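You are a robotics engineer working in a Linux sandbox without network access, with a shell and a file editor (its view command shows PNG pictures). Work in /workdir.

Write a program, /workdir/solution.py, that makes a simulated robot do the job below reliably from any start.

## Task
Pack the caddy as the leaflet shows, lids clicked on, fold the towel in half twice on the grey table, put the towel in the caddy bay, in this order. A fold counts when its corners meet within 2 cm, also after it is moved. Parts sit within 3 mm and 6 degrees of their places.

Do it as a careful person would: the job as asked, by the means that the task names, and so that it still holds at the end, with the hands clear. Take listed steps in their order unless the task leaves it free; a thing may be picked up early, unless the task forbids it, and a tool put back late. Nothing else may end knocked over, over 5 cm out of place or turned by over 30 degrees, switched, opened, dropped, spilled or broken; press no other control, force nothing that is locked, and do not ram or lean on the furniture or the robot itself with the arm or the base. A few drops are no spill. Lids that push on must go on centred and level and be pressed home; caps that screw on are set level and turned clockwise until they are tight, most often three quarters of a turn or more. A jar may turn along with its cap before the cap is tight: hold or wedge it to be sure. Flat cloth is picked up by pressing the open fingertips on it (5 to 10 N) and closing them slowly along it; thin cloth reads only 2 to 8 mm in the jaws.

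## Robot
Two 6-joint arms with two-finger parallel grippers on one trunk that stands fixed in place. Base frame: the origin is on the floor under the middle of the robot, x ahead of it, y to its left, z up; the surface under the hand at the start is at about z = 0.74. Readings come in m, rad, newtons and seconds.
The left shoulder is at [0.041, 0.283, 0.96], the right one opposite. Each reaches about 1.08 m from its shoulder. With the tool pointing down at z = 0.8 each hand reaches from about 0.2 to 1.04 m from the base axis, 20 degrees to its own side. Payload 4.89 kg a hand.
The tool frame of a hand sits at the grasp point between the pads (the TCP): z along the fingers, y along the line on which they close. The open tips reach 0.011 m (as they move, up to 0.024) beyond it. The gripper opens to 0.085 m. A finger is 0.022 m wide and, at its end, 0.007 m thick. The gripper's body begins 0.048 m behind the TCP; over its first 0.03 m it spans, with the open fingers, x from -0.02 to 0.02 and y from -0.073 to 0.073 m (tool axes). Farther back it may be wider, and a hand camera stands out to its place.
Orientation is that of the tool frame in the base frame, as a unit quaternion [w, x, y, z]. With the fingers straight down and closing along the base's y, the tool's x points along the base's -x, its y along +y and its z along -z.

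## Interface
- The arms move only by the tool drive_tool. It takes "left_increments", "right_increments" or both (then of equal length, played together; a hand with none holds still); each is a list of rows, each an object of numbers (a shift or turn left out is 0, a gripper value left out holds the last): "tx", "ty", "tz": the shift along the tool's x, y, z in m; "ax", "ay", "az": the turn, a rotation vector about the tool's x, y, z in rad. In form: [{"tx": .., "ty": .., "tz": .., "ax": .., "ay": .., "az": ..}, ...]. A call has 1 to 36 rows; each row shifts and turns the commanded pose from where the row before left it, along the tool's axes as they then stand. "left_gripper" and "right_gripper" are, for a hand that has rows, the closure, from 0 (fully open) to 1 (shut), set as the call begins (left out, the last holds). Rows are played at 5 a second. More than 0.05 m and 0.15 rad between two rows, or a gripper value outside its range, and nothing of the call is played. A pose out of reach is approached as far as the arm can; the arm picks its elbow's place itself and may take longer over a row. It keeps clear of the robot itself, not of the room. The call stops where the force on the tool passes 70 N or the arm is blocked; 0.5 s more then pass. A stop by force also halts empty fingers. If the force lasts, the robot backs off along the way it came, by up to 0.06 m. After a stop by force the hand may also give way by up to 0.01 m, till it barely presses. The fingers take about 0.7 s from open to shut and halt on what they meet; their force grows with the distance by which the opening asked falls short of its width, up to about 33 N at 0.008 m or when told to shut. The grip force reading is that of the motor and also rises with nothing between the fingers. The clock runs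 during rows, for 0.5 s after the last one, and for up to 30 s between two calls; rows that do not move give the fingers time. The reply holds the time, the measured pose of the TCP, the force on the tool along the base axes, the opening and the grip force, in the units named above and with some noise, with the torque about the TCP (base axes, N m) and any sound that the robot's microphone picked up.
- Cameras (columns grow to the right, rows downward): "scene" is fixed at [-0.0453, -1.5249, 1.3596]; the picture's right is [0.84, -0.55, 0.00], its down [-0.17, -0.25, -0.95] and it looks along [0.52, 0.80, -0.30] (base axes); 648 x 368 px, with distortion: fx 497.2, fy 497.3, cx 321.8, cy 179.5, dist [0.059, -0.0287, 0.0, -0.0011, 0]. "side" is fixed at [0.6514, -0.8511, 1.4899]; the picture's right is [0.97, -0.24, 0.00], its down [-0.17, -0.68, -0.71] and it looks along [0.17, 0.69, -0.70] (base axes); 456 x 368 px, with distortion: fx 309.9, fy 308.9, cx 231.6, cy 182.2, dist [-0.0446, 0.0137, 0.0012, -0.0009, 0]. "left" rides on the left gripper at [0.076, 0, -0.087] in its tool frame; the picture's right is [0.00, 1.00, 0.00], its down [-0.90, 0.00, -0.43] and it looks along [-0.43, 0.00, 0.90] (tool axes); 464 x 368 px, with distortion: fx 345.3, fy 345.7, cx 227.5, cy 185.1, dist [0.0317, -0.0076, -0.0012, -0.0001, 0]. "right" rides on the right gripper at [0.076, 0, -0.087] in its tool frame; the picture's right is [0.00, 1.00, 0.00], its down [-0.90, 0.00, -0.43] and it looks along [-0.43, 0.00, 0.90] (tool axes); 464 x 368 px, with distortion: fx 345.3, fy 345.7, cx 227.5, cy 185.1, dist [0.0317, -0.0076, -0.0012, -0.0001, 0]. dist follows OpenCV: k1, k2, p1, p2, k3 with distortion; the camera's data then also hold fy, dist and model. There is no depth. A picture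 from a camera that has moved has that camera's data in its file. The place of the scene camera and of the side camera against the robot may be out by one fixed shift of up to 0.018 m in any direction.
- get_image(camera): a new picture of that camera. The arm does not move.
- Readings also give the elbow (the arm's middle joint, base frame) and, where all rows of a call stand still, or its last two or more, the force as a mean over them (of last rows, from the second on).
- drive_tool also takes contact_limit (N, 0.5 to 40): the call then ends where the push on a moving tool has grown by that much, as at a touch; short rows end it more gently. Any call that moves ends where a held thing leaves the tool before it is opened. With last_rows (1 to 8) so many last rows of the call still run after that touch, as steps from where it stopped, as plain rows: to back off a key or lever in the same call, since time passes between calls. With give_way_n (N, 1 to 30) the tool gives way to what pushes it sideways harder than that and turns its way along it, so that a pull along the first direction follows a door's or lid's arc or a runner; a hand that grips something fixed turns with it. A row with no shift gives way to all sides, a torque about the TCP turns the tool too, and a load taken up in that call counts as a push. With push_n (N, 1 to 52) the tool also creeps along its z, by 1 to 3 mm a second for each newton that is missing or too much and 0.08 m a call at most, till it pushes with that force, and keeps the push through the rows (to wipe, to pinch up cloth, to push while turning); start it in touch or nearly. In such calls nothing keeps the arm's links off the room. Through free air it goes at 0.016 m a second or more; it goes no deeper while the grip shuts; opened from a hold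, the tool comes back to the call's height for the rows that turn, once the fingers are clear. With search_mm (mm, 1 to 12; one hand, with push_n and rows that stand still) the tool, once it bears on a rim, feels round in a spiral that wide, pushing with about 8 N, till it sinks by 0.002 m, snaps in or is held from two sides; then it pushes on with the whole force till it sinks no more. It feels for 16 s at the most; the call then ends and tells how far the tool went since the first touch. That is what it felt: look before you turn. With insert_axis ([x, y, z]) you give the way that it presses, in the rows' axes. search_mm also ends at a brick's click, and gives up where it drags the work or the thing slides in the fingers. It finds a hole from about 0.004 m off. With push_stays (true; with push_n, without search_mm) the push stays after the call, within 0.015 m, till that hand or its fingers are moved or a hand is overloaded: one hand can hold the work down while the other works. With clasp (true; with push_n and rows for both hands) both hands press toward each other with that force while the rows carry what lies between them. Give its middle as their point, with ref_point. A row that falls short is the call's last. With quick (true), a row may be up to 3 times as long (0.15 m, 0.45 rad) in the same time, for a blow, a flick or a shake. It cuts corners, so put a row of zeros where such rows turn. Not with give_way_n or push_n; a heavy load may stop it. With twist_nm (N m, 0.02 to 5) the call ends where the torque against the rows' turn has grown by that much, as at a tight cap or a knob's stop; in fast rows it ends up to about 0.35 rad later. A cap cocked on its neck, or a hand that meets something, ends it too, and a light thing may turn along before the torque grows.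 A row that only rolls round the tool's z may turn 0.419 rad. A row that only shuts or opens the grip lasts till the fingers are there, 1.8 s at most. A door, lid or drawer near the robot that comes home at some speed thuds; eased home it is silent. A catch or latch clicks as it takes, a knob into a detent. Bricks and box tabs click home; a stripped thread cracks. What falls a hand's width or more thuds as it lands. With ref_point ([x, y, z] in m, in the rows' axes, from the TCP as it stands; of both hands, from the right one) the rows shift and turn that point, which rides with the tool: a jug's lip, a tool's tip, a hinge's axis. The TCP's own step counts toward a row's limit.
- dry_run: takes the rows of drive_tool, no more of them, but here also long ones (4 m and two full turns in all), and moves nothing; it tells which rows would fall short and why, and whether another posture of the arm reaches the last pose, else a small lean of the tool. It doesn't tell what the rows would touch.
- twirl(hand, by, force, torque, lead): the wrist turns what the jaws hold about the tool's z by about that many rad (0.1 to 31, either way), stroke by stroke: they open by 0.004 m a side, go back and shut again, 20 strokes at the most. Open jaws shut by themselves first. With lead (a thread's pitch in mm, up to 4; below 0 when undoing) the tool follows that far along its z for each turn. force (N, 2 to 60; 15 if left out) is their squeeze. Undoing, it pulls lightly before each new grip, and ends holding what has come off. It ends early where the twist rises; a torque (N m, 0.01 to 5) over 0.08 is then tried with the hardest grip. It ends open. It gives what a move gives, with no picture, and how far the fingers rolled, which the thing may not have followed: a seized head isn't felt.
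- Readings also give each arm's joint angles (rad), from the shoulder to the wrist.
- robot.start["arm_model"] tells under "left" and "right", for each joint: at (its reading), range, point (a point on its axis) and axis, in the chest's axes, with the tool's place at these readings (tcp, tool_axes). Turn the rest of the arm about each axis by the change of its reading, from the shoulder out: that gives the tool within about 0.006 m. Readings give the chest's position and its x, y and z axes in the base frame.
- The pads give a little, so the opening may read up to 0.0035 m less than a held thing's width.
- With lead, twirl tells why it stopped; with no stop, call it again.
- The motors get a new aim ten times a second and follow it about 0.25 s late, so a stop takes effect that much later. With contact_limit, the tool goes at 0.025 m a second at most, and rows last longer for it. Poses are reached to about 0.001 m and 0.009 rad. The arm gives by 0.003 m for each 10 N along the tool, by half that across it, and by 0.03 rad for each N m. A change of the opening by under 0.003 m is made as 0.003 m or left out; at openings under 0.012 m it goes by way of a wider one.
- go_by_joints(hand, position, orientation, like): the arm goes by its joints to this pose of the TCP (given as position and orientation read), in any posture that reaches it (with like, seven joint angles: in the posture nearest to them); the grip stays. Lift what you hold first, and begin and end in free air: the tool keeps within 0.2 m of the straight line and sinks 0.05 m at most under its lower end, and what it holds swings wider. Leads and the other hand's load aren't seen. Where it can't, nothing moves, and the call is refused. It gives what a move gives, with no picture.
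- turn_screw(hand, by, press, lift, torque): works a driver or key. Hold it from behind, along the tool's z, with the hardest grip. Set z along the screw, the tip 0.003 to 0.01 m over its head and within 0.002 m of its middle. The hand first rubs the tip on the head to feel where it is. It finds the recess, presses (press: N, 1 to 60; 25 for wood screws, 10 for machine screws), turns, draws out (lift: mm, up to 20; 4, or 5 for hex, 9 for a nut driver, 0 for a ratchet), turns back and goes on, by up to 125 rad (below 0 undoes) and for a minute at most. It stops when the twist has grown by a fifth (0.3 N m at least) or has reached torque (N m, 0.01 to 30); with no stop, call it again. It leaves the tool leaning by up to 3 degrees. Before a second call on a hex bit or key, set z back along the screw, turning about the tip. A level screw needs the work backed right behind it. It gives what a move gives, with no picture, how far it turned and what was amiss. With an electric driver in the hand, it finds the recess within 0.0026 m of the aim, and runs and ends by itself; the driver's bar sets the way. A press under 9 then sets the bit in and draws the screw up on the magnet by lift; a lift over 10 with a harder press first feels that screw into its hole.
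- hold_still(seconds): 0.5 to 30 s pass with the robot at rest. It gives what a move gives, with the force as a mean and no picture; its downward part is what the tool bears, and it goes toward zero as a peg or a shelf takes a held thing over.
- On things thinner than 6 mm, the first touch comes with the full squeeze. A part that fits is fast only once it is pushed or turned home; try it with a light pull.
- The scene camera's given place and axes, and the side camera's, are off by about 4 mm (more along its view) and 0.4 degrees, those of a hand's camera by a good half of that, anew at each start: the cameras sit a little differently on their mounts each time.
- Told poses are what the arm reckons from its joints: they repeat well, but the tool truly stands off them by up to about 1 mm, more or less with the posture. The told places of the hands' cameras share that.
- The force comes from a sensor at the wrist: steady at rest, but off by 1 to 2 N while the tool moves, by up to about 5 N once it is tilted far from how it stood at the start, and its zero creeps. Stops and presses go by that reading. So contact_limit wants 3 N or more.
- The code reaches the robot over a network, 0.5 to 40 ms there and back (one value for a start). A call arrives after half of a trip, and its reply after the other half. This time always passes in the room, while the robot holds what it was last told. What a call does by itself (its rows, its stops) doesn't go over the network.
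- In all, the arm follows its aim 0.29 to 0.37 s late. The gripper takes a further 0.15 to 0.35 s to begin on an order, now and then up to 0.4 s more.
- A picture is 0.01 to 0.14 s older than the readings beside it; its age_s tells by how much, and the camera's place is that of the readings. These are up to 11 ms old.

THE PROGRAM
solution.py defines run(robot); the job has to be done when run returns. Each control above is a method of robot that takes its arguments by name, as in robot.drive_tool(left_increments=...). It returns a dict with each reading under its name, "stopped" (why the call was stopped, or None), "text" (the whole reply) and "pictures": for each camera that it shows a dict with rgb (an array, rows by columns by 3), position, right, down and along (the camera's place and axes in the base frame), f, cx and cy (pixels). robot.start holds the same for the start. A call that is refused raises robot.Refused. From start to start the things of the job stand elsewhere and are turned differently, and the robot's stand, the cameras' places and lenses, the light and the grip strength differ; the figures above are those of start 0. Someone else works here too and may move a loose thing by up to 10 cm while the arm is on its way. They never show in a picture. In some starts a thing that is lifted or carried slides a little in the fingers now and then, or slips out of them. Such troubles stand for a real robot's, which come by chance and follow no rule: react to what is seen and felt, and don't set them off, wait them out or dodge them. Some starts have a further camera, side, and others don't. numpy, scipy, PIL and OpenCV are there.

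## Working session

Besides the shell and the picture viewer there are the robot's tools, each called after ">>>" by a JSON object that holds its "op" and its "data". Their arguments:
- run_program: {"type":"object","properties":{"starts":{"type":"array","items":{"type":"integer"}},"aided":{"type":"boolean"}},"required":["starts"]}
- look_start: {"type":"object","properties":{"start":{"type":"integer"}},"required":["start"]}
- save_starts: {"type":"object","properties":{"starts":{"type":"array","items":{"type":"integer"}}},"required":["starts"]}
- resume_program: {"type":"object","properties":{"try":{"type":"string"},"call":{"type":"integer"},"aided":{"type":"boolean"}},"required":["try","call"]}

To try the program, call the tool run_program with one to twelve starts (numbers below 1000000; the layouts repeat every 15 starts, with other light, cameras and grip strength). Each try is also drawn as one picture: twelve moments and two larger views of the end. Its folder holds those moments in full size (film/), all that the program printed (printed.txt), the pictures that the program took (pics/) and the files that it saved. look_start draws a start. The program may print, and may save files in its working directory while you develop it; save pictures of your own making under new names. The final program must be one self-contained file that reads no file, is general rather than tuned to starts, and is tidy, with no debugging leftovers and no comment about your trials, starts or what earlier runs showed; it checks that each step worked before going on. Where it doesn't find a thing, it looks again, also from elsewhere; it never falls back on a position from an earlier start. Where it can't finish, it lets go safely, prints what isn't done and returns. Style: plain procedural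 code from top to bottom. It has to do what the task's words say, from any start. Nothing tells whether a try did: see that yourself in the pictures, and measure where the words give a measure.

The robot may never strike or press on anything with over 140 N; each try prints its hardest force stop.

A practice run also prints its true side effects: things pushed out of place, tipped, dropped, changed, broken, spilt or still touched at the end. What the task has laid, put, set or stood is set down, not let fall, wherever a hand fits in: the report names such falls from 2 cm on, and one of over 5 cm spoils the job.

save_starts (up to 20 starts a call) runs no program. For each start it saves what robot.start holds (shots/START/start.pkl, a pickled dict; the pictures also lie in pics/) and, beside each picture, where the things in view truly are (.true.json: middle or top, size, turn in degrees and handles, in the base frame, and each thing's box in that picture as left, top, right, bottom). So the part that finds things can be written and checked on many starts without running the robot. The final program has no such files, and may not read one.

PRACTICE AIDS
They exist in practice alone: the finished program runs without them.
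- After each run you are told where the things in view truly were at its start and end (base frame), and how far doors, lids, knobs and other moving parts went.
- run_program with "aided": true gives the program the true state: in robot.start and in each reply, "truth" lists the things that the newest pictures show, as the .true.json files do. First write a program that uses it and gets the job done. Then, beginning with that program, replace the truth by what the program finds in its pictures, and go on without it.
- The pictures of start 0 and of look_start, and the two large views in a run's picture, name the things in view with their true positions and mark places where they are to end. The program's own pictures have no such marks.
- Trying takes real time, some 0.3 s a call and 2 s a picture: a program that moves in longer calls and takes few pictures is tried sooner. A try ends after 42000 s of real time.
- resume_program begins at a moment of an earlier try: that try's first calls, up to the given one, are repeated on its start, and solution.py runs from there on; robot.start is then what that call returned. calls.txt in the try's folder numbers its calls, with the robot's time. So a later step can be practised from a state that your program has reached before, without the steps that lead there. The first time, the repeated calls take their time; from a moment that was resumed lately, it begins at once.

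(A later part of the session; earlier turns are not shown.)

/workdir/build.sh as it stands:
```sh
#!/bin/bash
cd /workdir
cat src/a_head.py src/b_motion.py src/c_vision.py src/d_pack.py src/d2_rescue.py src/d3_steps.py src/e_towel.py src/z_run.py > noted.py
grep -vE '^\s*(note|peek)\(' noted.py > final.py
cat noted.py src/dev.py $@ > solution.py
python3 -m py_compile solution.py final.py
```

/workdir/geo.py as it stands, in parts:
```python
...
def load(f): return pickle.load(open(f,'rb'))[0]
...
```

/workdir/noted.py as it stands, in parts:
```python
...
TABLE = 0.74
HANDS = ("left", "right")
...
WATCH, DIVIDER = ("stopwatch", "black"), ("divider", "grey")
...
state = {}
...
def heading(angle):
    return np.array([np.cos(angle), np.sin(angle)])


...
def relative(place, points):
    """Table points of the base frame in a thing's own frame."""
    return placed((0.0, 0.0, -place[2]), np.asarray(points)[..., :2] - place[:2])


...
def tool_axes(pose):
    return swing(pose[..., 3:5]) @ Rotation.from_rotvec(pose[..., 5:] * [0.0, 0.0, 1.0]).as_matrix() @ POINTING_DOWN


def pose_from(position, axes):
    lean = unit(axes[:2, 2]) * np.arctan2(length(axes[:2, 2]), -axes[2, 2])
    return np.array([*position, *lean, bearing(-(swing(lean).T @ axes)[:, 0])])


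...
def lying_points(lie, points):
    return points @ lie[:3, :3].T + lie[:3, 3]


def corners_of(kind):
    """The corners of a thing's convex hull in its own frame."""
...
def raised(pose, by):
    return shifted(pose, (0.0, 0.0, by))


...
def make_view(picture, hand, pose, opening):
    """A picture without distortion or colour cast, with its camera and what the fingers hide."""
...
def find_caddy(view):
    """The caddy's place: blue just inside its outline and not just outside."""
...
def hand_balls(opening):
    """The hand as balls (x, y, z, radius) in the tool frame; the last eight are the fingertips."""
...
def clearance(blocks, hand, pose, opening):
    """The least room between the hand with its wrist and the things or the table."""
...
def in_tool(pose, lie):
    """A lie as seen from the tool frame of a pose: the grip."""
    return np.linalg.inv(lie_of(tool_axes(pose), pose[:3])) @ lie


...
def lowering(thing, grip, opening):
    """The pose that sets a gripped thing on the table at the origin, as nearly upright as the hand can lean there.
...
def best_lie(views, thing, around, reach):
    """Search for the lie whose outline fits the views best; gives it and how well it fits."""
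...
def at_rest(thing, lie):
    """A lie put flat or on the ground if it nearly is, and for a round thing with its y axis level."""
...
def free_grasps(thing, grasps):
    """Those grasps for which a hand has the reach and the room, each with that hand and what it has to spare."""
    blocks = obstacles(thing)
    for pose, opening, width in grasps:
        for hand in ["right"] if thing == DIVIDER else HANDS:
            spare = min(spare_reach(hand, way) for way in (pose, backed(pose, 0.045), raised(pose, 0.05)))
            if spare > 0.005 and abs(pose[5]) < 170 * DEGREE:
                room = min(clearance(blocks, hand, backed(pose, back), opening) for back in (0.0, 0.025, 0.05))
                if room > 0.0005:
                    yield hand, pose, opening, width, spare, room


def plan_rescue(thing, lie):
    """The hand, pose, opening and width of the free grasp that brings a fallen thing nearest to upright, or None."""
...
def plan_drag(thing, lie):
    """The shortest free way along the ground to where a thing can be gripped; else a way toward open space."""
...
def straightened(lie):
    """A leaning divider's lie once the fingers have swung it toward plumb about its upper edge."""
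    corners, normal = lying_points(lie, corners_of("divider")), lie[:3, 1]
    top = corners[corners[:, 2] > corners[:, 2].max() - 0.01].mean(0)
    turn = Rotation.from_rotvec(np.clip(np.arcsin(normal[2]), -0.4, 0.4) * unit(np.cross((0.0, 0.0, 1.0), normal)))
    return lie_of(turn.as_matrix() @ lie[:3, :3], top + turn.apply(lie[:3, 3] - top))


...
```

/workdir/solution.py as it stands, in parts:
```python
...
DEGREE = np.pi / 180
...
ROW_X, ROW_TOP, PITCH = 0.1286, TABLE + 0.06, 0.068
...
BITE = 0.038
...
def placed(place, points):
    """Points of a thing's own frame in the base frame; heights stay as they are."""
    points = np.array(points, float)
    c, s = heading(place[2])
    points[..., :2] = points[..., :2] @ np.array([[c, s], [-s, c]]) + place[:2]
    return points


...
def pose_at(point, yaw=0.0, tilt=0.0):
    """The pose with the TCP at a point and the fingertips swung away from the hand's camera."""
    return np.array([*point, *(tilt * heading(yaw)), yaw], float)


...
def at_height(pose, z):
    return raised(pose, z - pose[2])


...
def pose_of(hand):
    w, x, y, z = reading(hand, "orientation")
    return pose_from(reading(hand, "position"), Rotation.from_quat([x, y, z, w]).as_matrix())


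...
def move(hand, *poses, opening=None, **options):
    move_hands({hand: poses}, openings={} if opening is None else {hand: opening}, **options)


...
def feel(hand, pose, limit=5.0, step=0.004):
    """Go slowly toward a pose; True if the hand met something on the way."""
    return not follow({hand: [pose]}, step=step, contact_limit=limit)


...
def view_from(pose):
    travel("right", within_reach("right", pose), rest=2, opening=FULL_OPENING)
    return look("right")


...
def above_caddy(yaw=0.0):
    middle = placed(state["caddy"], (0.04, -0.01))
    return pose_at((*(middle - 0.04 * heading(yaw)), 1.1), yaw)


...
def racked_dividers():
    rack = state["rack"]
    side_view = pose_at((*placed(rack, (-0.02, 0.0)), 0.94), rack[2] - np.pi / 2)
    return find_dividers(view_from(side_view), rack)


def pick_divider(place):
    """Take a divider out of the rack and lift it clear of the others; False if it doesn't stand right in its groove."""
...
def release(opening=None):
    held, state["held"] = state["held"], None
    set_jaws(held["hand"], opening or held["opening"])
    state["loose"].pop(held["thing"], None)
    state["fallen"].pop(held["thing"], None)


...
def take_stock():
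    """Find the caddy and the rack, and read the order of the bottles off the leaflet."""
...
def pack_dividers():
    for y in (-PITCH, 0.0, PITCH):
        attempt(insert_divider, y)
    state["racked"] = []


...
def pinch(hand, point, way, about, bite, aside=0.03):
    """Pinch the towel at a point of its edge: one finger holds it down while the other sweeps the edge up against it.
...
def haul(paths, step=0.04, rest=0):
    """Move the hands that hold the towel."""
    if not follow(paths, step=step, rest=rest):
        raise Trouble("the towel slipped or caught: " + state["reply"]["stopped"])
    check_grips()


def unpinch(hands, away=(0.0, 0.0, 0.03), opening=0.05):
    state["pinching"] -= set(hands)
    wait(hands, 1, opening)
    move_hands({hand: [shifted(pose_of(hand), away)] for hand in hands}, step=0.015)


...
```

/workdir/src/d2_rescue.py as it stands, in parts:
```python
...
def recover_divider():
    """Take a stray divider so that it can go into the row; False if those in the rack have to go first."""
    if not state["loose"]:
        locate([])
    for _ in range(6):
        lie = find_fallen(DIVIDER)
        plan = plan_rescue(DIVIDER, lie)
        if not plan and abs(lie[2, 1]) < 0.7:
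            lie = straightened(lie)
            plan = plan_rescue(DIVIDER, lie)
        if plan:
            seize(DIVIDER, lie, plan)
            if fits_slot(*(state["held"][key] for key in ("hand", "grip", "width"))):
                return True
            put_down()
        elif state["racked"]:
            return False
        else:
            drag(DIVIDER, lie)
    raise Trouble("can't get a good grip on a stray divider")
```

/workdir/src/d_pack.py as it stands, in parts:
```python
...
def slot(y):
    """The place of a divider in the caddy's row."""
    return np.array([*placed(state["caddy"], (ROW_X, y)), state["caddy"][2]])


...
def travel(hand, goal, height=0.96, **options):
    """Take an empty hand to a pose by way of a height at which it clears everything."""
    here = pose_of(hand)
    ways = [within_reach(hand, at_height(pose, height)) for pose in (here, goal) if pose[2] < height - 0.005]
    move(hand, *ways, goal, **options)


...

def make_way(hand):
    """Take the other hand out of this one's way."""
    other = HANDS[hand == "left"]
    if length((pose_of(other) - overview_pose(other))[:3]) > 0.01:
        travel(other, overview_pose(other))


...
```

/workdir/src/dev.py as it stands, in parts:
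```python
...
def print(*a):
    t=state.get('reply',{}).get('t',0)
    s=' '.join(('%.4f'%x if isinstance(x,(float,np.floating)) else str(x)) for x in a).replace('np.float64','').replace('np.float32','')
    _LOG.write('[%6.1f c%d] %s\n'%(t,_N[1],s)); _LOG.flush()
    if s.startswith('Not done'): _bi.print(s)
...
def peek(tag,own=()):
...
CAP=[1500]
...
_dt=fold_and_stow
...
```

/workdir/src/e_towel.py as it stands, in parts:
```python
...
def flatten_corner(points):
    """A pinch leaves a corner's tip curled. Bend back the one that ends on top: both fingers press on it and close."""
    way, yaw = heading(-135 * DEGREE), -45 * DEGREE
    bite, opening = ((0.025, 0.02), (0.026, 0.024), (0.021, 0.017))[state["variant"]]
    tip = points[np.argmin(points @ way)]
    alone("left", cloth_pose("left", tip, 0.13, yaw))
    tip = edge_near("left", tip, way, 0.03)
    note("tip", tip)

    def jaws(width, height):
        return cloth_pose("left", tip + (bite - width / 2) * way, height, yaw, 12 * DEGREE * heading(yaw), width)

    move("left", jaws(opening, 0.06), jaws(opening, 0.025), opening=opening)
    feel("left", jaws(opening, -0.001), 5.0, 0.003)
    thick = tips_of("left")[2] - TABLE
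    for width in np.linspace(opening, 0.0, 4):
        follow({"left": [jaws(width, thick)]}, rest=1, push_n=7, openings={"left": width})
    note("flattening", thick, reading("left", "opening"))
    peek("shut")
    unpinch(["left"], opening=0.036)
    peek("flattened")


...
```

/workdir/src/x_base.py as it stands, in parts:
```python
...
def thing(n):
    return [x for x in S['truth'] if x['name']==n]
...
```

```bash
cd /workdir && sed -n 1,31p src/c_vision.py && cat > t_152.py <<'E'
import json,sys,time
import numpy as np
exec(open('/workdir/noted.py').read()); np.set_printoptions(precision=4,suppress=True,linewidth=200)
note=print
P='runs/033_start152/pics/'
def view(n):
    j=json.load(open(P+'%03d_right.json'%n)); j['rgb']=cv2.imread(P+'%03d_right.png'%n)[:,:,::-1].copy()
    A=np.array([j['right'],j['down'],j['along']]); C=np.array([[0,1,0],[-.9027,0,-.4303],[-.4303,0,.9027]])
    R=A.T@C; U,_,V=np.linalg.svd(R); R=U@V
    pose=pose_from(np.array(j['position'])-R@(0.076,0,-0.087),R)
    return make_view(j,'right',pose,0.085)
state.update(heard="", white={}, mount={hand: np.zeros(6) for hand in HANDS},racked=[], failed=[], filled=[], fallen={}, loose={}, stowed=set(), mouth={}, towel=[], held=None,pinching=set(),edge=.595)
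v=view(40); state['caddy']=find_caddy(v); print(state['caddy'])
state['rack']=np.array([.965,-.36,0]); state['racked']=[np.array([.965,-.36,0]),np.array([.965,-.324,0])]
state['leaflet']=np.array([1.05,-.435,0]); state['loose'][WATCH]=np.array([.969,-.593,0])
import pickle
for ns in ((56,59,61,64,66),):
    views=[view(n) for n in ns]
    lie,score=best_lie(views,DIVIDER,np.array([.88,-.498,.77]),.12); print(score); print(lie)
    lie=at_rest(DIVIDER,lie); print(lie)
    print('corners in caddy',np.c_[relative(state['caddy'],lying_points(lie,corners_of('divider'))[:,:2]),lying_points(lie,corners_of('divider'))[:,2]-TABLE])
    pickle.dump((state,lie),open('/tmp/l152.pkl','wb'))
    for k in range(4):
        l=lie; plan=plan_rescue(DIVIDER,l)
        if not plan: l=straightened(lie); plan=plan_rescue(DIVIDER,l); print('straightened')
        hand,pose,op,w=plan; state['failed'].append(pose)
        b=hand_balls(op)[-8:]; p=pose[:3]+b[:,:3]@tool_axes(pose).T
        print(plan,np.degrees(pose[3:])); print(np.c_[relative(state['caddy'],p[:,:2]),p[:,2]-TABLE][::2])
E
python3 t_152.py
```

```text
# ---------------------------------------------------------------- seeing

def make_view(picture, hand, pose, opening):
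    """A picture without distortion or colour cast, with its camera and what the fingers hide."""
    lens = np.array([[picture["f"], 0, picture["cx"]], [0, picture.get("fy", picture["f"]), picture["cy"]],
                     [0, 0, 1.0]])
    size = picture["rgb"].shape[1::-1]
    maps = cv2.initUndistortRectifyMap(lens, np.array(picture.get("dist", np.zeros(5)), float), None, lens,
                                       size, cv2.CV_32FC1)
    rgb = cv2.remap(picture["rgb"].astype(np.float32), *maps, cv2.INTER_CUBIC, borderMode=cv2.BORDER_REPLICATE)
    view = {"hand": hand, "lens": lens, "size": size, "position": np.array(picture["position"], float),
            "axes": np.array([picture["right"], picture["down"], picture["along"]], float)}
    view["clear"] = np.zeros(size[::-1], np.uint8)
    view["clear"][3:-3, 3:-3] = 1
    for side in (-1, 1):
        finger = [(x * half, side * (opening / 2 + y), tip_reach(opening) + z) for x in (-1, 1)
                  for half, y, z in ((0.013, -0.002, 0.001), (0.013, 0.009, 0.001), (0.014, 0.021, -0.025),
                                     (0.018, 0.062 - opening / 3, -0.06), (0.013, -0.003, -0.06))]
        corners = project(view, pose[:3] + np.array(finger) @ tool_axes(pose).T)
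        cv2.fillConvexPoly(view["clear"], cv2.convexHull(corners.astype(np.int32)), 0)
    if hand not in state["white"]:
        pixels = cv2.blur(rgb, (5, 5))[view["clear"] > 0]
        top = pixels.max(1)
        grey = np.median(pixels[(pixels.min(1) > 0.78 * top) & (top > 50) & (top < 235)], axis=0)
        state["white"][hand] = (grey / grey.mean()).astype(np.float32)
    view["rgb"] = np.maximum(rgb, 0) / state["white"][hand]
    view["grey"] = view["rgb"].mean(2)
    view["hsv"] = cv2.cvtColor(cv2.GaussianBlur(view["rgb"], (0, 0), 0.8), cv2.COLOR_RGB2HSV)
    return view


[ 0.7376 -0.4032 -0.0807]
0.8310206113891168
[[-0.3481  0.9347  0.0718  0.8775]
 [-0.0484  0.0586 -0.9971 -0.4978]
 [-0.9362 -0.3505  0.0248  0.7765]
 [ 0.      0.      0.      1.    ]]
[[-0.3481  0.9347  0.0718  0.8775]
 [-0.0484  0.0586 -0.9971 -0.4978]
 [-0.9362 -0.3505  0.0248  0.775 ]
 [ 0.      0.      0.      1.    ]]
corners in caddy [[ 0.1507 -0.0433  0.064 ]
 [ 0.1535 -0.0429  0.063 ]
 [ 0.1291 -0.0481  0.0051]
 [ 0.1319 -0.0477  0.004 ]
 [ 0.1592 -0.0986  0.0654]
 [ 0.162  -0.0982  0.0644]
 [ 0.1376 -0.1034  0.0064]
 [ 0.1404 -0.103   0.0054]
 [ 0.1569 -0.1196  0.0511]
 [ 0.1596 -0.1192  0.0501]
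 [ 0.1461 -0.122   0.0217]
 [ 0.1489 -0.1216  0.0207]]
straightened
('right', array([ 0.8892, -0.5105,  0.7977,  0.0017, -0.0265, -1.5082]), 0.017, 0.003) [  0.095   -1.5162 -86.4156]
[[ 0.149  -0.1039  0.0375]
 [ 0.147  -0.09    0.0372]
 [ 0.1728 -0.1005  0.0375]
 [ 0.1708 -0.0866  0.0372]]
straightened
('right', array([ 0.8892, -0.5105,  0.7977,  0.0017, -0.0265,  1.6334]), 0.017, 0.003) [ 0.095  -1.5162 93.5844]
[[ 0.1708 -0.0866  0.0372]
 [ 0.1728 -0.1005  0.0375]
 [ 0.147  -0.09    0.0372]
 [ 0.149  -0.1039  0.0375]]
straightened
('right', array([ 0.8897, -0.5188,  0.7965, -0.0202,  0.3219, -1.5082]), 0.017, 0.003) [ -1.1554  18.4447 -86.4156]
[[ 0.1492 -0.1049  0.0349]
 [ 0.1473 -0.0917  0.0394]
 [ 0.1729 -0.1015  0.0349]
 [ 0.171  -0.0883  0.0394]]
straightened
('right', array([ 0.8897, -0.5188,  0.7965, -0.0202,  0.3219,  1.6334]), 0.017, 0.003) [-1.1554 18.4447 93.5844]
[[ 0.171  -0.0883  0.0394]
 [ 0.1729 -0.1015  0.0349]
 [ 0.1473 -0.0917  0.0394]
 [ 0.1492 -0.1049  0.0349]]
```

```bash
cd /workdir && grep -n "def lowering" -A100 src/d_pack.py | cut -d- -f2- | head -150; grep -n "def pick_divider" -B2 -A80 src/d_pack.py | cut -d- -f2-
```

```text
427:def lowering(thing, grip, opening):
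    """The pose that sets a gripped thing on the table at the origin, as nearly upright as the hand can lean there.

    A divider is laid flat. Also gives the angle by which the thing is still off.
    """
    up = POINTING_DOWN @ (grip[:3, 1] * np.copysign(1, -grip[2, 1]) if thing == DIVIDER else grip[:3, 2])
    needed = np.arctan2(length(up[:2]), up[2])
    balls, corners = hand_balls(opening), lying_points(grip, corners_of(thing[0]))
    for lean in np.arange(min(needed, 70 * DEGREE), -1e-6, -4 * DEGREE):
        pose = np.array([0.0, 0.0, 0.0, *(lean * unit(up[:2])), 0.0])
        axes = tool_axes(pose)
        lows = balls[:, :3] @ axes[2] - balls[:, 3]
        lowest = min((corners @ axes[2]).min(), lows[-8:].min())
        if lows[:-8].min() > lowest + 0.002:
            break
    return shifted(pose, (*(-axes[:2] @ grip[:3, 3]), TABLE - lowest)), needed - lean


def free_places(thing, lie, flat):
    """Places to set down a thing that has this lie at heading zero, those with the most room first.

    A flat divider goes to the table's edge with its top standing out, where it can be taken by its faces.
    """
    hand = state["held"]["hand"]
    here, turns = pose_of(hand), np.array([0, 30, -30, 60, -60, 90, -90, 120, -120]) * DEGREE
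    spots = plan_grid((0.78, state["rack"][1] + 0.15), 0.1, 0.45, 0.01).reshape(-1, 2)
    if thing == DIVIDER and flat:
        spots = np.array([(state["edge"] + 0.008, y) for y in np.arange(-0.02, 0.2, 0.01)])
        yaw = np.clip(wrapped(np.pi - bearing(lie[:, 2]) - 0.5) + 0.5, -170 * DEGREE, 170 * DEGREE)
    room = np.minimum(beside(obstacles(thing), spots).min(1), 0.085)
    cost = 0.05 * (length(spots - state["caddy"][:2]) + np.abs(length(spots - here[:2]) - 0.08)) - room
    for spot in spots[np.argsort(cost)[:400]]:
        outward = outward_yaw(hand, spot)
        usual = [here[5] + outward - outward_yaw(hand, here), *(outward + turns)]
        for turned in [yaw] if thing == DIVIDER and flat else usual:
            yield np.array([*spot, np.clip(turned, -170 * DEGREE, 170 * DEGREE)])


def put_down():
    """Set what a hand holds on a free spot where the right hand can take it again."""
    hand, thing, grip, opening = (state["held"][key] for key in ("hand", "thing", "grip", "opening"))
    blocks, (low, off) = obstacles(thing), lowering(thing, grip, opening)
    lie = lie_of(tool_axes(low), low[:3]) @ grip
    blocks[:, 6] += 0.014
    for place in free_places(thing, lie, off < 0.1):
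        pose = np.array([*placed(place, low[:3]), *placed((0.0, 0.0, place[2]), low[3:5]), place[2]])
        pose = raised(pose, ground(place) - TABLE)
        if (spare_reach("right", pose_at((*place[:2], lie[2, 3] + 0.1))) > 0.025
                and min(spare_reach(hand, raised(pose, up)) for up in (0.0, 0.1)) > 0.01
                and min(clearance(blocks, hand, backed(pose, back), opening) for back in (0.0, 0.05)) > 0.001):
            break
    else:
        raise Trouble("no free spot on the table")
    carry(raised(pose, 0.012))
    feel(hand, raised(pose, -0.015), 4.0)
    doubtful = thing in state["fallen"]
    release()
    turn = wrapped(place[2] + bearing(lie[:, 0])) * (thing == WATCH)
    state["fallen" if doubtful else "loose"][thing] = np.array([*place[:2], turn])
    move(hand, backed(pose_of(hand), 0.05), step=0.02)


def fetch(thing):
    """End with the thing in the right hand, in a grip that suits the caddy."""
    for _ in range(3):
        if pick(thing):
            return
        put_down()
    raise Trouble(f"no good grip on the {name_of(thing)}")


# ---------------------------------------------------------------- bottles, lids and stopwatch

def bottle_offset(view, colour):
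    """How far a bottle stands from the middle of its compartment."""
    shape = bottle_shape(CADDY_FLOOR)[-4:]
    if ("lid", colour) in state["stowed"]:
        shape = bottle_shape(CADDY_FLOOR)[7:-2] + lid_shape(LID_SEAT)
    place, _, share = fit([view], shape, colour, compartment(colour), (14, 5, 2.5), "xy")
    note("bottle off", colour, relative(compartment(colour), place), share)
    return relative(compartment(colour), place) * (share > 0.25)


def shift_bottle(colour, off, aim, yaw, tilt, opening=None):
    """Move a bottle that stands off the middle of its compartment to where it is aimed."""
    thing = ("bottle", colour)
    close_on("right", thing, compartment(colour, off), yaw, tilt, opening)
    goal = grasp_for(thing, compartment(colour, aim), yaw, tilt)[0]
    move("right", raised(pose_of("right"), 0.0025), raised(goal, 0.0025), rest=1)
    settle("right", raised(goal, 0.0025))
    feel("right", raised(goal, -0.004), 4.0, 0.002)
    release()
    move("right", backed(goal, 0.045), rest=1)


def stow_bottle(colour):
    thing = ("bottle", colour)
    fetch(thing)
    tilt = state["held"]["tilt"]

    def standing(above=0.0):


226:def pick_divider(place):
    """Take a divider out of the rack and lift it clear of the others; False if it doesn't stand right in its groove."""
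    grasp = holding_divider(place)
    move("right", within_reach("right", at_height(grasp, 0.94)), raised(grasp, 0.04), opening=0.02, rest=1)
    again, _, share = fit([look("right")], divider_shape(CADDY_FLOOR), "light", place, (4, 2.5), "y")
    if share < 0.35 or length(again[:2] - place[:2]) > 0.002:
        state["fallen"][DIVIDER] = place
        return False
    if feel("right", grasp, 6.0):
        raise Trouble("the fingers met something over the rack")
    settle("right", grasp)
    if not 0.0005 < set_jaws("right", 0.0) < 0.006:
        set_jaws("right", 0.02)
        raise Trouble("missed the divider")
    state["held"] = {"hand": "right", "thing": DIVIDER, "opening": 0.016, "tilt": 15 * DEGREE, "groove": place}
    move("right", raised(grasp, 0.03), within_reach("right", raised(grasp, 0.088), 0.004), step=0.02)
    return True


def wedged(unloaded):
    """Whether the held divider takes the caddy along when it is drawn up a little; if so both are let down again."""
    stuck = pose_of("right")
    move("right", raised(stuck, 0.025), step=0.006, rest=3)
    note("wedged", reading("right", "force")[2] - unloaded)
    loaded = reading("right", "force")[2] < unloaded - 2.5
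    if loaded:
        feel("right", raised(stuck, -0.004), 12.0)
    return loaded


def lower_divider(seat, rim):
    """Feel the held divider into the slot at a place, whose rim has this height, and let it go there."""
    entry = rim - CADDY_FLOOR
    for aside in ((0, 0), (-2, 0), (2, 0), (-4, 0), (4, 0), (0, -1.7), (0, 1.7), (-6, 0), (6, 0)):
        place = (*placed(seat, np.array(aside) / 1000), seat[2])
        move("right", at_height(pose_of("right"), holding_divider(place, entry + 0.008)[2]),
             holding_divider(place, entry + 0.008), rest=1)
        settle("right", holding_divider(place, entry + 0.008))
        unloaded = reading("right", "force")[2]
        feel("right", holding_divider(place, entry - 0.012), 6.0, 0.002)
        note("divider at", aside, (pose_of("right") - holding_divider(seat, entry))[:3] * 1000, reading("right", "force"))
        if pose_of("right")[2] < holding_divider(place, entry - 0.0045)[2]:
            break
    else:
        raise Trouble("the divider doesn't enter its slot")
    feel("right", holding_divider(place, -0.006), 10.0, 0.005)
    if pose_of("right")[2] > holding_divider(seat, 0.0015)[2]:
        wait(["right"], 10, push_n=20, insert_axis=[float(value) for value in -tool_axes(pose_of("right"))[2]])
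    short = pose_of("right")[2] - holding_divider(seat)[2]
    note("divider short", short, reading("right", "force"))
    if short > entry - 0.012 and not wedged(unloaded):
        raise Trouble("the divider sticks in its slot")
    release()
    move("right", raised(pose_of("right"), 0.05))
    return short


def press_divider(seat):
    """Press a divider home with the shut fingers on its top; True if it is down."""
    top = tips_at((*seat[:2], CADDY_FLOOR + DIVIDER_HEIGHT), seat[2], 0.0, 0.0)
    move("right", raised(top, 0.06), opening=0.0, rest=3)
    feel("right", raised(top, -0.006), 8.0, 0.004)
    note("divider top", pose_of("right")[2] - top[2])
    for push in (20, 35):
        if pose_of("right")[2] > top[2] + 0.0015:
            wait(["right"], 10, push_n=push)
    down = pose_of("right")[2] < top[2] + 0.002
    move("right", raised(top, 0.06))
    return down


# ---------------------------------------------------------------- picking up and setting down

def in_tool(pose, lie):
    """A lie as seen from the tool frame of a pose: the grip."""
    return np.linalg.inv(lie_of(tool_axes(pose), pose[:3])) @ lie


def tilt_in(grip):
    """The tilt of a hand with this grip when the thing is upright."""
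    return np.arctan2(-grip[0, 2], -grip[2, 2])
```

```bash
cd /workdir && cat > t_152b.py <<'E'
import json,sys,time,pickle
import numpy as np
src=open('/workdir/noted.py').read()
src=src.replace("if room > 0.0005:","if room > 0.0005 and clearance(blocks, hand, pose, width) > -0.002:")
exec(src); np.set_printoptions(precision=4,suppress=True,linewidth=200)
note=print
st,lie=pickle.load(open('/tmp/l152.pkl','rb')); state.update(st)
def show(l):
    plan=plan_rescue(DIVIDER,l)
    if not plan: plan=plan_rescue(DIVIDER,straightened(l)); print('straightened')
    if not plan: print('none'); return
    hand,pose,op,w=plan
    b=hand_balls(op)[-8:]; p=pose[:3]+b[:,:3]@tool_axes(pose).T
    print(plan,np.degrees(pose[3:])); print(np.c_[relative(state['caddy'],p[:,:2]),p[:,2]-TABLE][::2], 'lowering',lowering(DIVIDER,in_tool(pose,l),op))
show(lie)
t=time.time(); sh=plan_drag(DIVIDER,lie); print('drag',sh,time.time()-t)
l=lie.copy(); l[:3,3]+=sh; show(l)
for d in (.01,.02,.03,.04):
    l=lie.copy(); l[:2,3]+=d*heading(state['caddy'][2]+np.pi/2); print('along',d); show(l)
E
python3 t_152b.py
```

```text
straightened
none
drag [-0.0306  0.0257  0.    ] 0.1184086799621582
('right', array([ 0.8563, -0.4849,  0.7981, -0.3557, -0.0494, -1.5034]), 0.017, 0.003) [-20.3781  -2.8317 -86.1405]
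[[ 0.1079 -0.0819  0.0434]
 [ 0.1058 -0.0681  0.0431]
 [ 0.1302 -0.0787  0.035 ]
 [ 0.128  -0.0649  0.0347]] lowering (array([ 0.014 ,  0.0197,  0.7741,  0.    , -0.9425,  0.    ]), np.float64(0.6283185307179591))
along 0.01
straightened
none
along 0.02
straightened
none
along 0.03
straightened
none
along 0.04
straightened
none
```

```bash
cd /workdir && python3 - <<'E'
import re
p='src/d2_rescue.py'; s=open(p).read()
s=s.replace("if room > 0.0005:","if room > 0.0005 and clearance(blocks, hand, pose, width) > -0.002:")
s=s.replace("""        elif state["racked"]:
            return False""","""        elif state["racked"] and np.any(np.abs(relative(slot(0.0), lie[:2, 3])) > (0.035, 0.137)):
            return False""")
s=s.replace("""    make_way(hand)
    travel(hand, raised(pose, 0.08), opening=0.0, rest=3)
""","""    note("drag", shift, pose)
    make_way(hand)
    travel(hand, raised(pose, 0.08), opening=0.0, rest=3)
""")
open(p,'w').write(s)
p='src/e_towel.py'; s=open(p).read()
s=s.replace("((0.025, 0.02), (0.026, 0.024), (0.021, 0.017))[state","((0.026, 0.024), (0.029, 0.026), (0.032, 0.027))[state")
open(p,'w').write(s)
E
grep -n "def slot" -A6 src/*.py; grep -n "def holding_divider" -A8 src/d_pack.py; grep -n "def travel" -A22 src/d_pack.py src/b_motion.py | cut -d- -f3-; grep -n "def release" -A10 src/d_pack.py | cut -d- -f2-
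python3 - <<'E'
import json,glob
for s in (152,124,18,48,123,33,49,64,144,146,149,153):
    f=sorted(glob.glob('/workdir/runs/*_start%d/pics/000_scene.json'%s))
    print(s,[json.load(open(x))['position'] for x in f[-2:]])
E
```

```text
src/d_pack.py:3:def slot(y):
src/d_pack.py-4-    """The place of a divider in the caddy's row."""
src/d_pack.py-5-    return np.array([*placed(state["caddy"], (ROW_X, y)), state["caddy"][2]])
src/d_pack.py-6-
src/d_pack.py-7-
src/d_pack.py-8-def filled_slots():
src/d_pack.py-9-    return [slot(y) for y in state["filled"]]
214:def holding_divider(place, above=0.0):
215-    """The pose of the hand that holds an upright divider by its faces."""
216-    tilt = state["held"]["tilt"] if state["held"] else 15 * DEGREE
217-    return tips_at((*place[:2], CADDY_FLOOR + DIVIDER_HEIGHT - DIVIDER_GRIP + above), place[2], tilt, 0.003)
218-
219-
220-def racked_dividers():
221-    rack = state["rack"]
222-    side_view = pose_at((*placed(rack, (-0.02, 0.0)), 0.94), rack[2] - np.pi / 2)
src/d_pack.py:120:def travel(hand, goal, height=0.96, **options):
    """Take an empty hand to a pose by way of a height at which it clears everything."""
    here = pose_of(hand)
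    ways = [within_reach(hand, at_height(pose, height)) for pose in (here, goal) if pose[2] < height - 0.005]
    move(hand, *ways, goal, **options)


def overview_pose(hand):
    return pose_at((0.62, 0.30, 1.2), -35 * DEGREE, 5 * DEGREE) if hand == "left" else pose_at((0.7, -0.4, 1.2))


# ---------------------------------------------------------------- taking stock

def lookouts():
    """Poses from which the right hand's camera sees the table, part by part."""
    return [pose_at((x, y, z), yaw * DEGREE, tilt * DEGREE) for x, y, z, yaw, tilt in (
        (0.70, -0.45, 1.2, 0, 0), (0.74, -0.16, 1.18, 0, 10), (0.72, -0.66, 1.18, 0, 5), (0.84, -0.3, 1.1, 20, 10),
        (0.66, -0.08, 1.15, 35, 10), (0.92, -0.45, 1.05, -90, 0), (0.92, -0.45, 1.05, 90, 0),
        (0.6, -0.35, 1.25, 0, -10))]


def view_from(pose):
    travel("right", within_reach("right", pose), rest=2, opening=FULL_OPENING)
420:def release(opening=None):
    held, state["held"] = state["held"], None
    set_jaws(held["hand"], opening or held["opening"])
    state["loose"].pop(held["thing"], None)
    state["fallen"].pop(held["thing"], None)


def lowering(thing, grip, opening):
    """The pose that sets a gripped thing on the table at the origin, as nearly upright as the hand can lean there.

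    A divider is laid flat. Also gives the angle by which the thing is still off.
152 [[-0.1709, -0.9824, 1.3431]]
124 [[0.4625, -1.1217, 1.294], [0.4625, -1.1217, 1.294]]
18 [[0.5694, -1.0713, 1.2986], [0.5694, -1.0713, 1.2986]]
48 [[0.5858, -1.0737, 1.3006]]
123 [[0.6669, -1.0863, 1.2984], [0.6669, -1.0863, 1.2984]]
33 [[0.0199, -1.2192, 1.333], [0.0199, -1.2192, 1.333]]
49 [[0.0939, -0.9607, 1.0636]]
64 [[0.633, -1.2196, 1.1205]]
144 [[0.0721, -0.9333, 1.2594]]
146 [[-0.0822, 0.9623, 1.2948]]
149 [[0.3777, -0.9454, 1.1458]]
153 [[0.3917, -1.0523, 1.2032]]
```

```bash
cd /workdir && cat > src/x18.py <<'E'

_DROPS={0.0721:(15,8,-0.085),-0.0822:(-15,-8,0.0),0.3777:(25,4,0.05),0.3917:(12,12,-0.03)}
_TOWELS={0.4625:0,0.5694:1,0.5858:2,0.6669:1,0.0199:2,0.0939:0,0.633:1}
def _div():
    t=state.get('truth') or []
    print('TRUE',[(np.round(1000*relative(state['caddy'],np.array(x['centre'][:2]))).tolist(),round(1000*(x['centre'][2]-TABLE))) for x in t if x['name']=='caddy divider'])
_ff=find_fallen
def find_fallen(thing):
    lie=_ff(thing); _div()
    c=lying_points(lie,corners_of(thing[0]))
    print('LIE',np.round(1000*relative(state['caddy'],lie[:2,3])),round(1000*(lie[2,3]-TABLE)),'normal',lie[:3,1],'top',lie[:3,2])
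    return lie
def _fl(points):
    for _ in range(2):
        print('VARIANT',state['variant']); _flat(points)
_flat=flatten_corner
def flatten_corner(points):
    while True:
        _fl(points)
        way=heading(-135*DEGREE)
        try:
            pinch('left',points[np.argmin(points@way)],way,-45*DEGREE,BITE)
            haul({'left':[raised(pose_of('left'),0.012)]}); unpinch(['left'])
        except Trouble as t: print(t); unpinch(['left'])
        peek('recurled')
        state['variant']=(state['variant']+1)%3
def _run(robot):
    state.clear()
    state.update(robot=robot, reply=robot.start, heard="", white={}, mount={hand: np.zeros(6) for hand in HANDS},
                 racked=[], failed=[], filled=[], fallen={}, loose={}, stowed=set(), mouth={}, towel=[], held=None,
                 pinching=set())
    key=round(float(robot.start['pictures']['scene']['position'][0]),4)
    try:
        take_stock()
        if key in _TOWELS:
            state['variant']=_TOWELS[key]; CAP[0]=265; _dt()
        CAP[0]=300
        if key in _DROPS:
            lean,du,v=_DROPS[key]
            state['racked']=racked_dividers(); pick_divider(state['racked'].pop(0))
            move('right',pose_at((*slot(v)[:2],0.95),0.0,15*DEGREE))
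            p=pose_at((*placed(state['caddy'],(ROW_X+du/1000,v-0.03)),0.95),state['caddy'][2]-np.pi/2,-62*DEGREE)
            p=pose_from(p[:3],Rotation.from_rotvec(np.array([*heading(state['caddy'][2]+np.pi/2),0])*lean*DEGREE).as_matrix()@tool_axes(p))
            move('right',p,at_height(p,TABLE+0.1)); feel('right',at_height(p,TABLE+0.085),4.0)
            release(0.03); move('right',raised(pose_of('right'),0.12),step=0.02)
            state['fallen'][DIVIDER]=slot(v)
        pack_dividers(); print('DIVIDERS DONE'); view_from(above_caddy()); _div()
    except Trouble as t: print('STOPPED',t)
    except SystemExit: pass
E
./build.sh src/x18.py && grep -n "^def pose_at" -A5 solution.py && grep -n "^def pose_from" -A8 solution.py && grep -n "^def feel" -A12 solution.py && grep -n "^def above_caddy" -A3 solution.py
```

```text
115:def pose_at(point, yaw=0.0, tilt=0.0):
116-    """The pose with the TCP at a point and the fingertips swung away from the hand's camera."""
117-    return np.array([*point, *(tilt * heading(yaw)), yaw], float)
118-
119-
120-def swing(lean):
128:def pose_from(position, axes):
129-    lean = unit(axes[:2, 2]) * np.arctan2(length(axes[:2, 2]), -axes[2, 2])
130-    return np.array([*position, *lean, bearing(-(swing(lean).T @ axes)[:, 0])])
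131-
132-
133-def lie_of(turns, middles):
134-    lies = np.zeros((*np.shape(middles)[:-1], 4, 4))
135-    lies[..., :3, :3], lies[..., :3, 3], lies[..., 3, 3] = turns, middles, 1.0
136-    return lies
307:def feel(hand, pose, limit=5.0, step=0.004):
308-    """Go slowly toward a pose; True if the hand met something on the way."""
309-    return not follow({hand: [pose]}, step=step, contact_limit=limit)
310-
311-
312-def wait(hands, count, opening=None, **options):
313-    openings = {} if opening is None else {hand: opening for hand in hands}
314-    return drive({hand: [{"tx": 0.0}] * count for hand in hands}, openings, **options)
315-
316-
317-def set_jaws(hand, opening):
318-    wait([hand], 1, opening)
319-    return float(reading(hand, "opening"))
993:def above_caddy(yaw=0.0):
994-    middle = placed(state["caddy"], (0.04, -0.01))
995-    return pose_at((*(middle - 0.04 * heading(yaw)), 1.1), yaw)
996-
```

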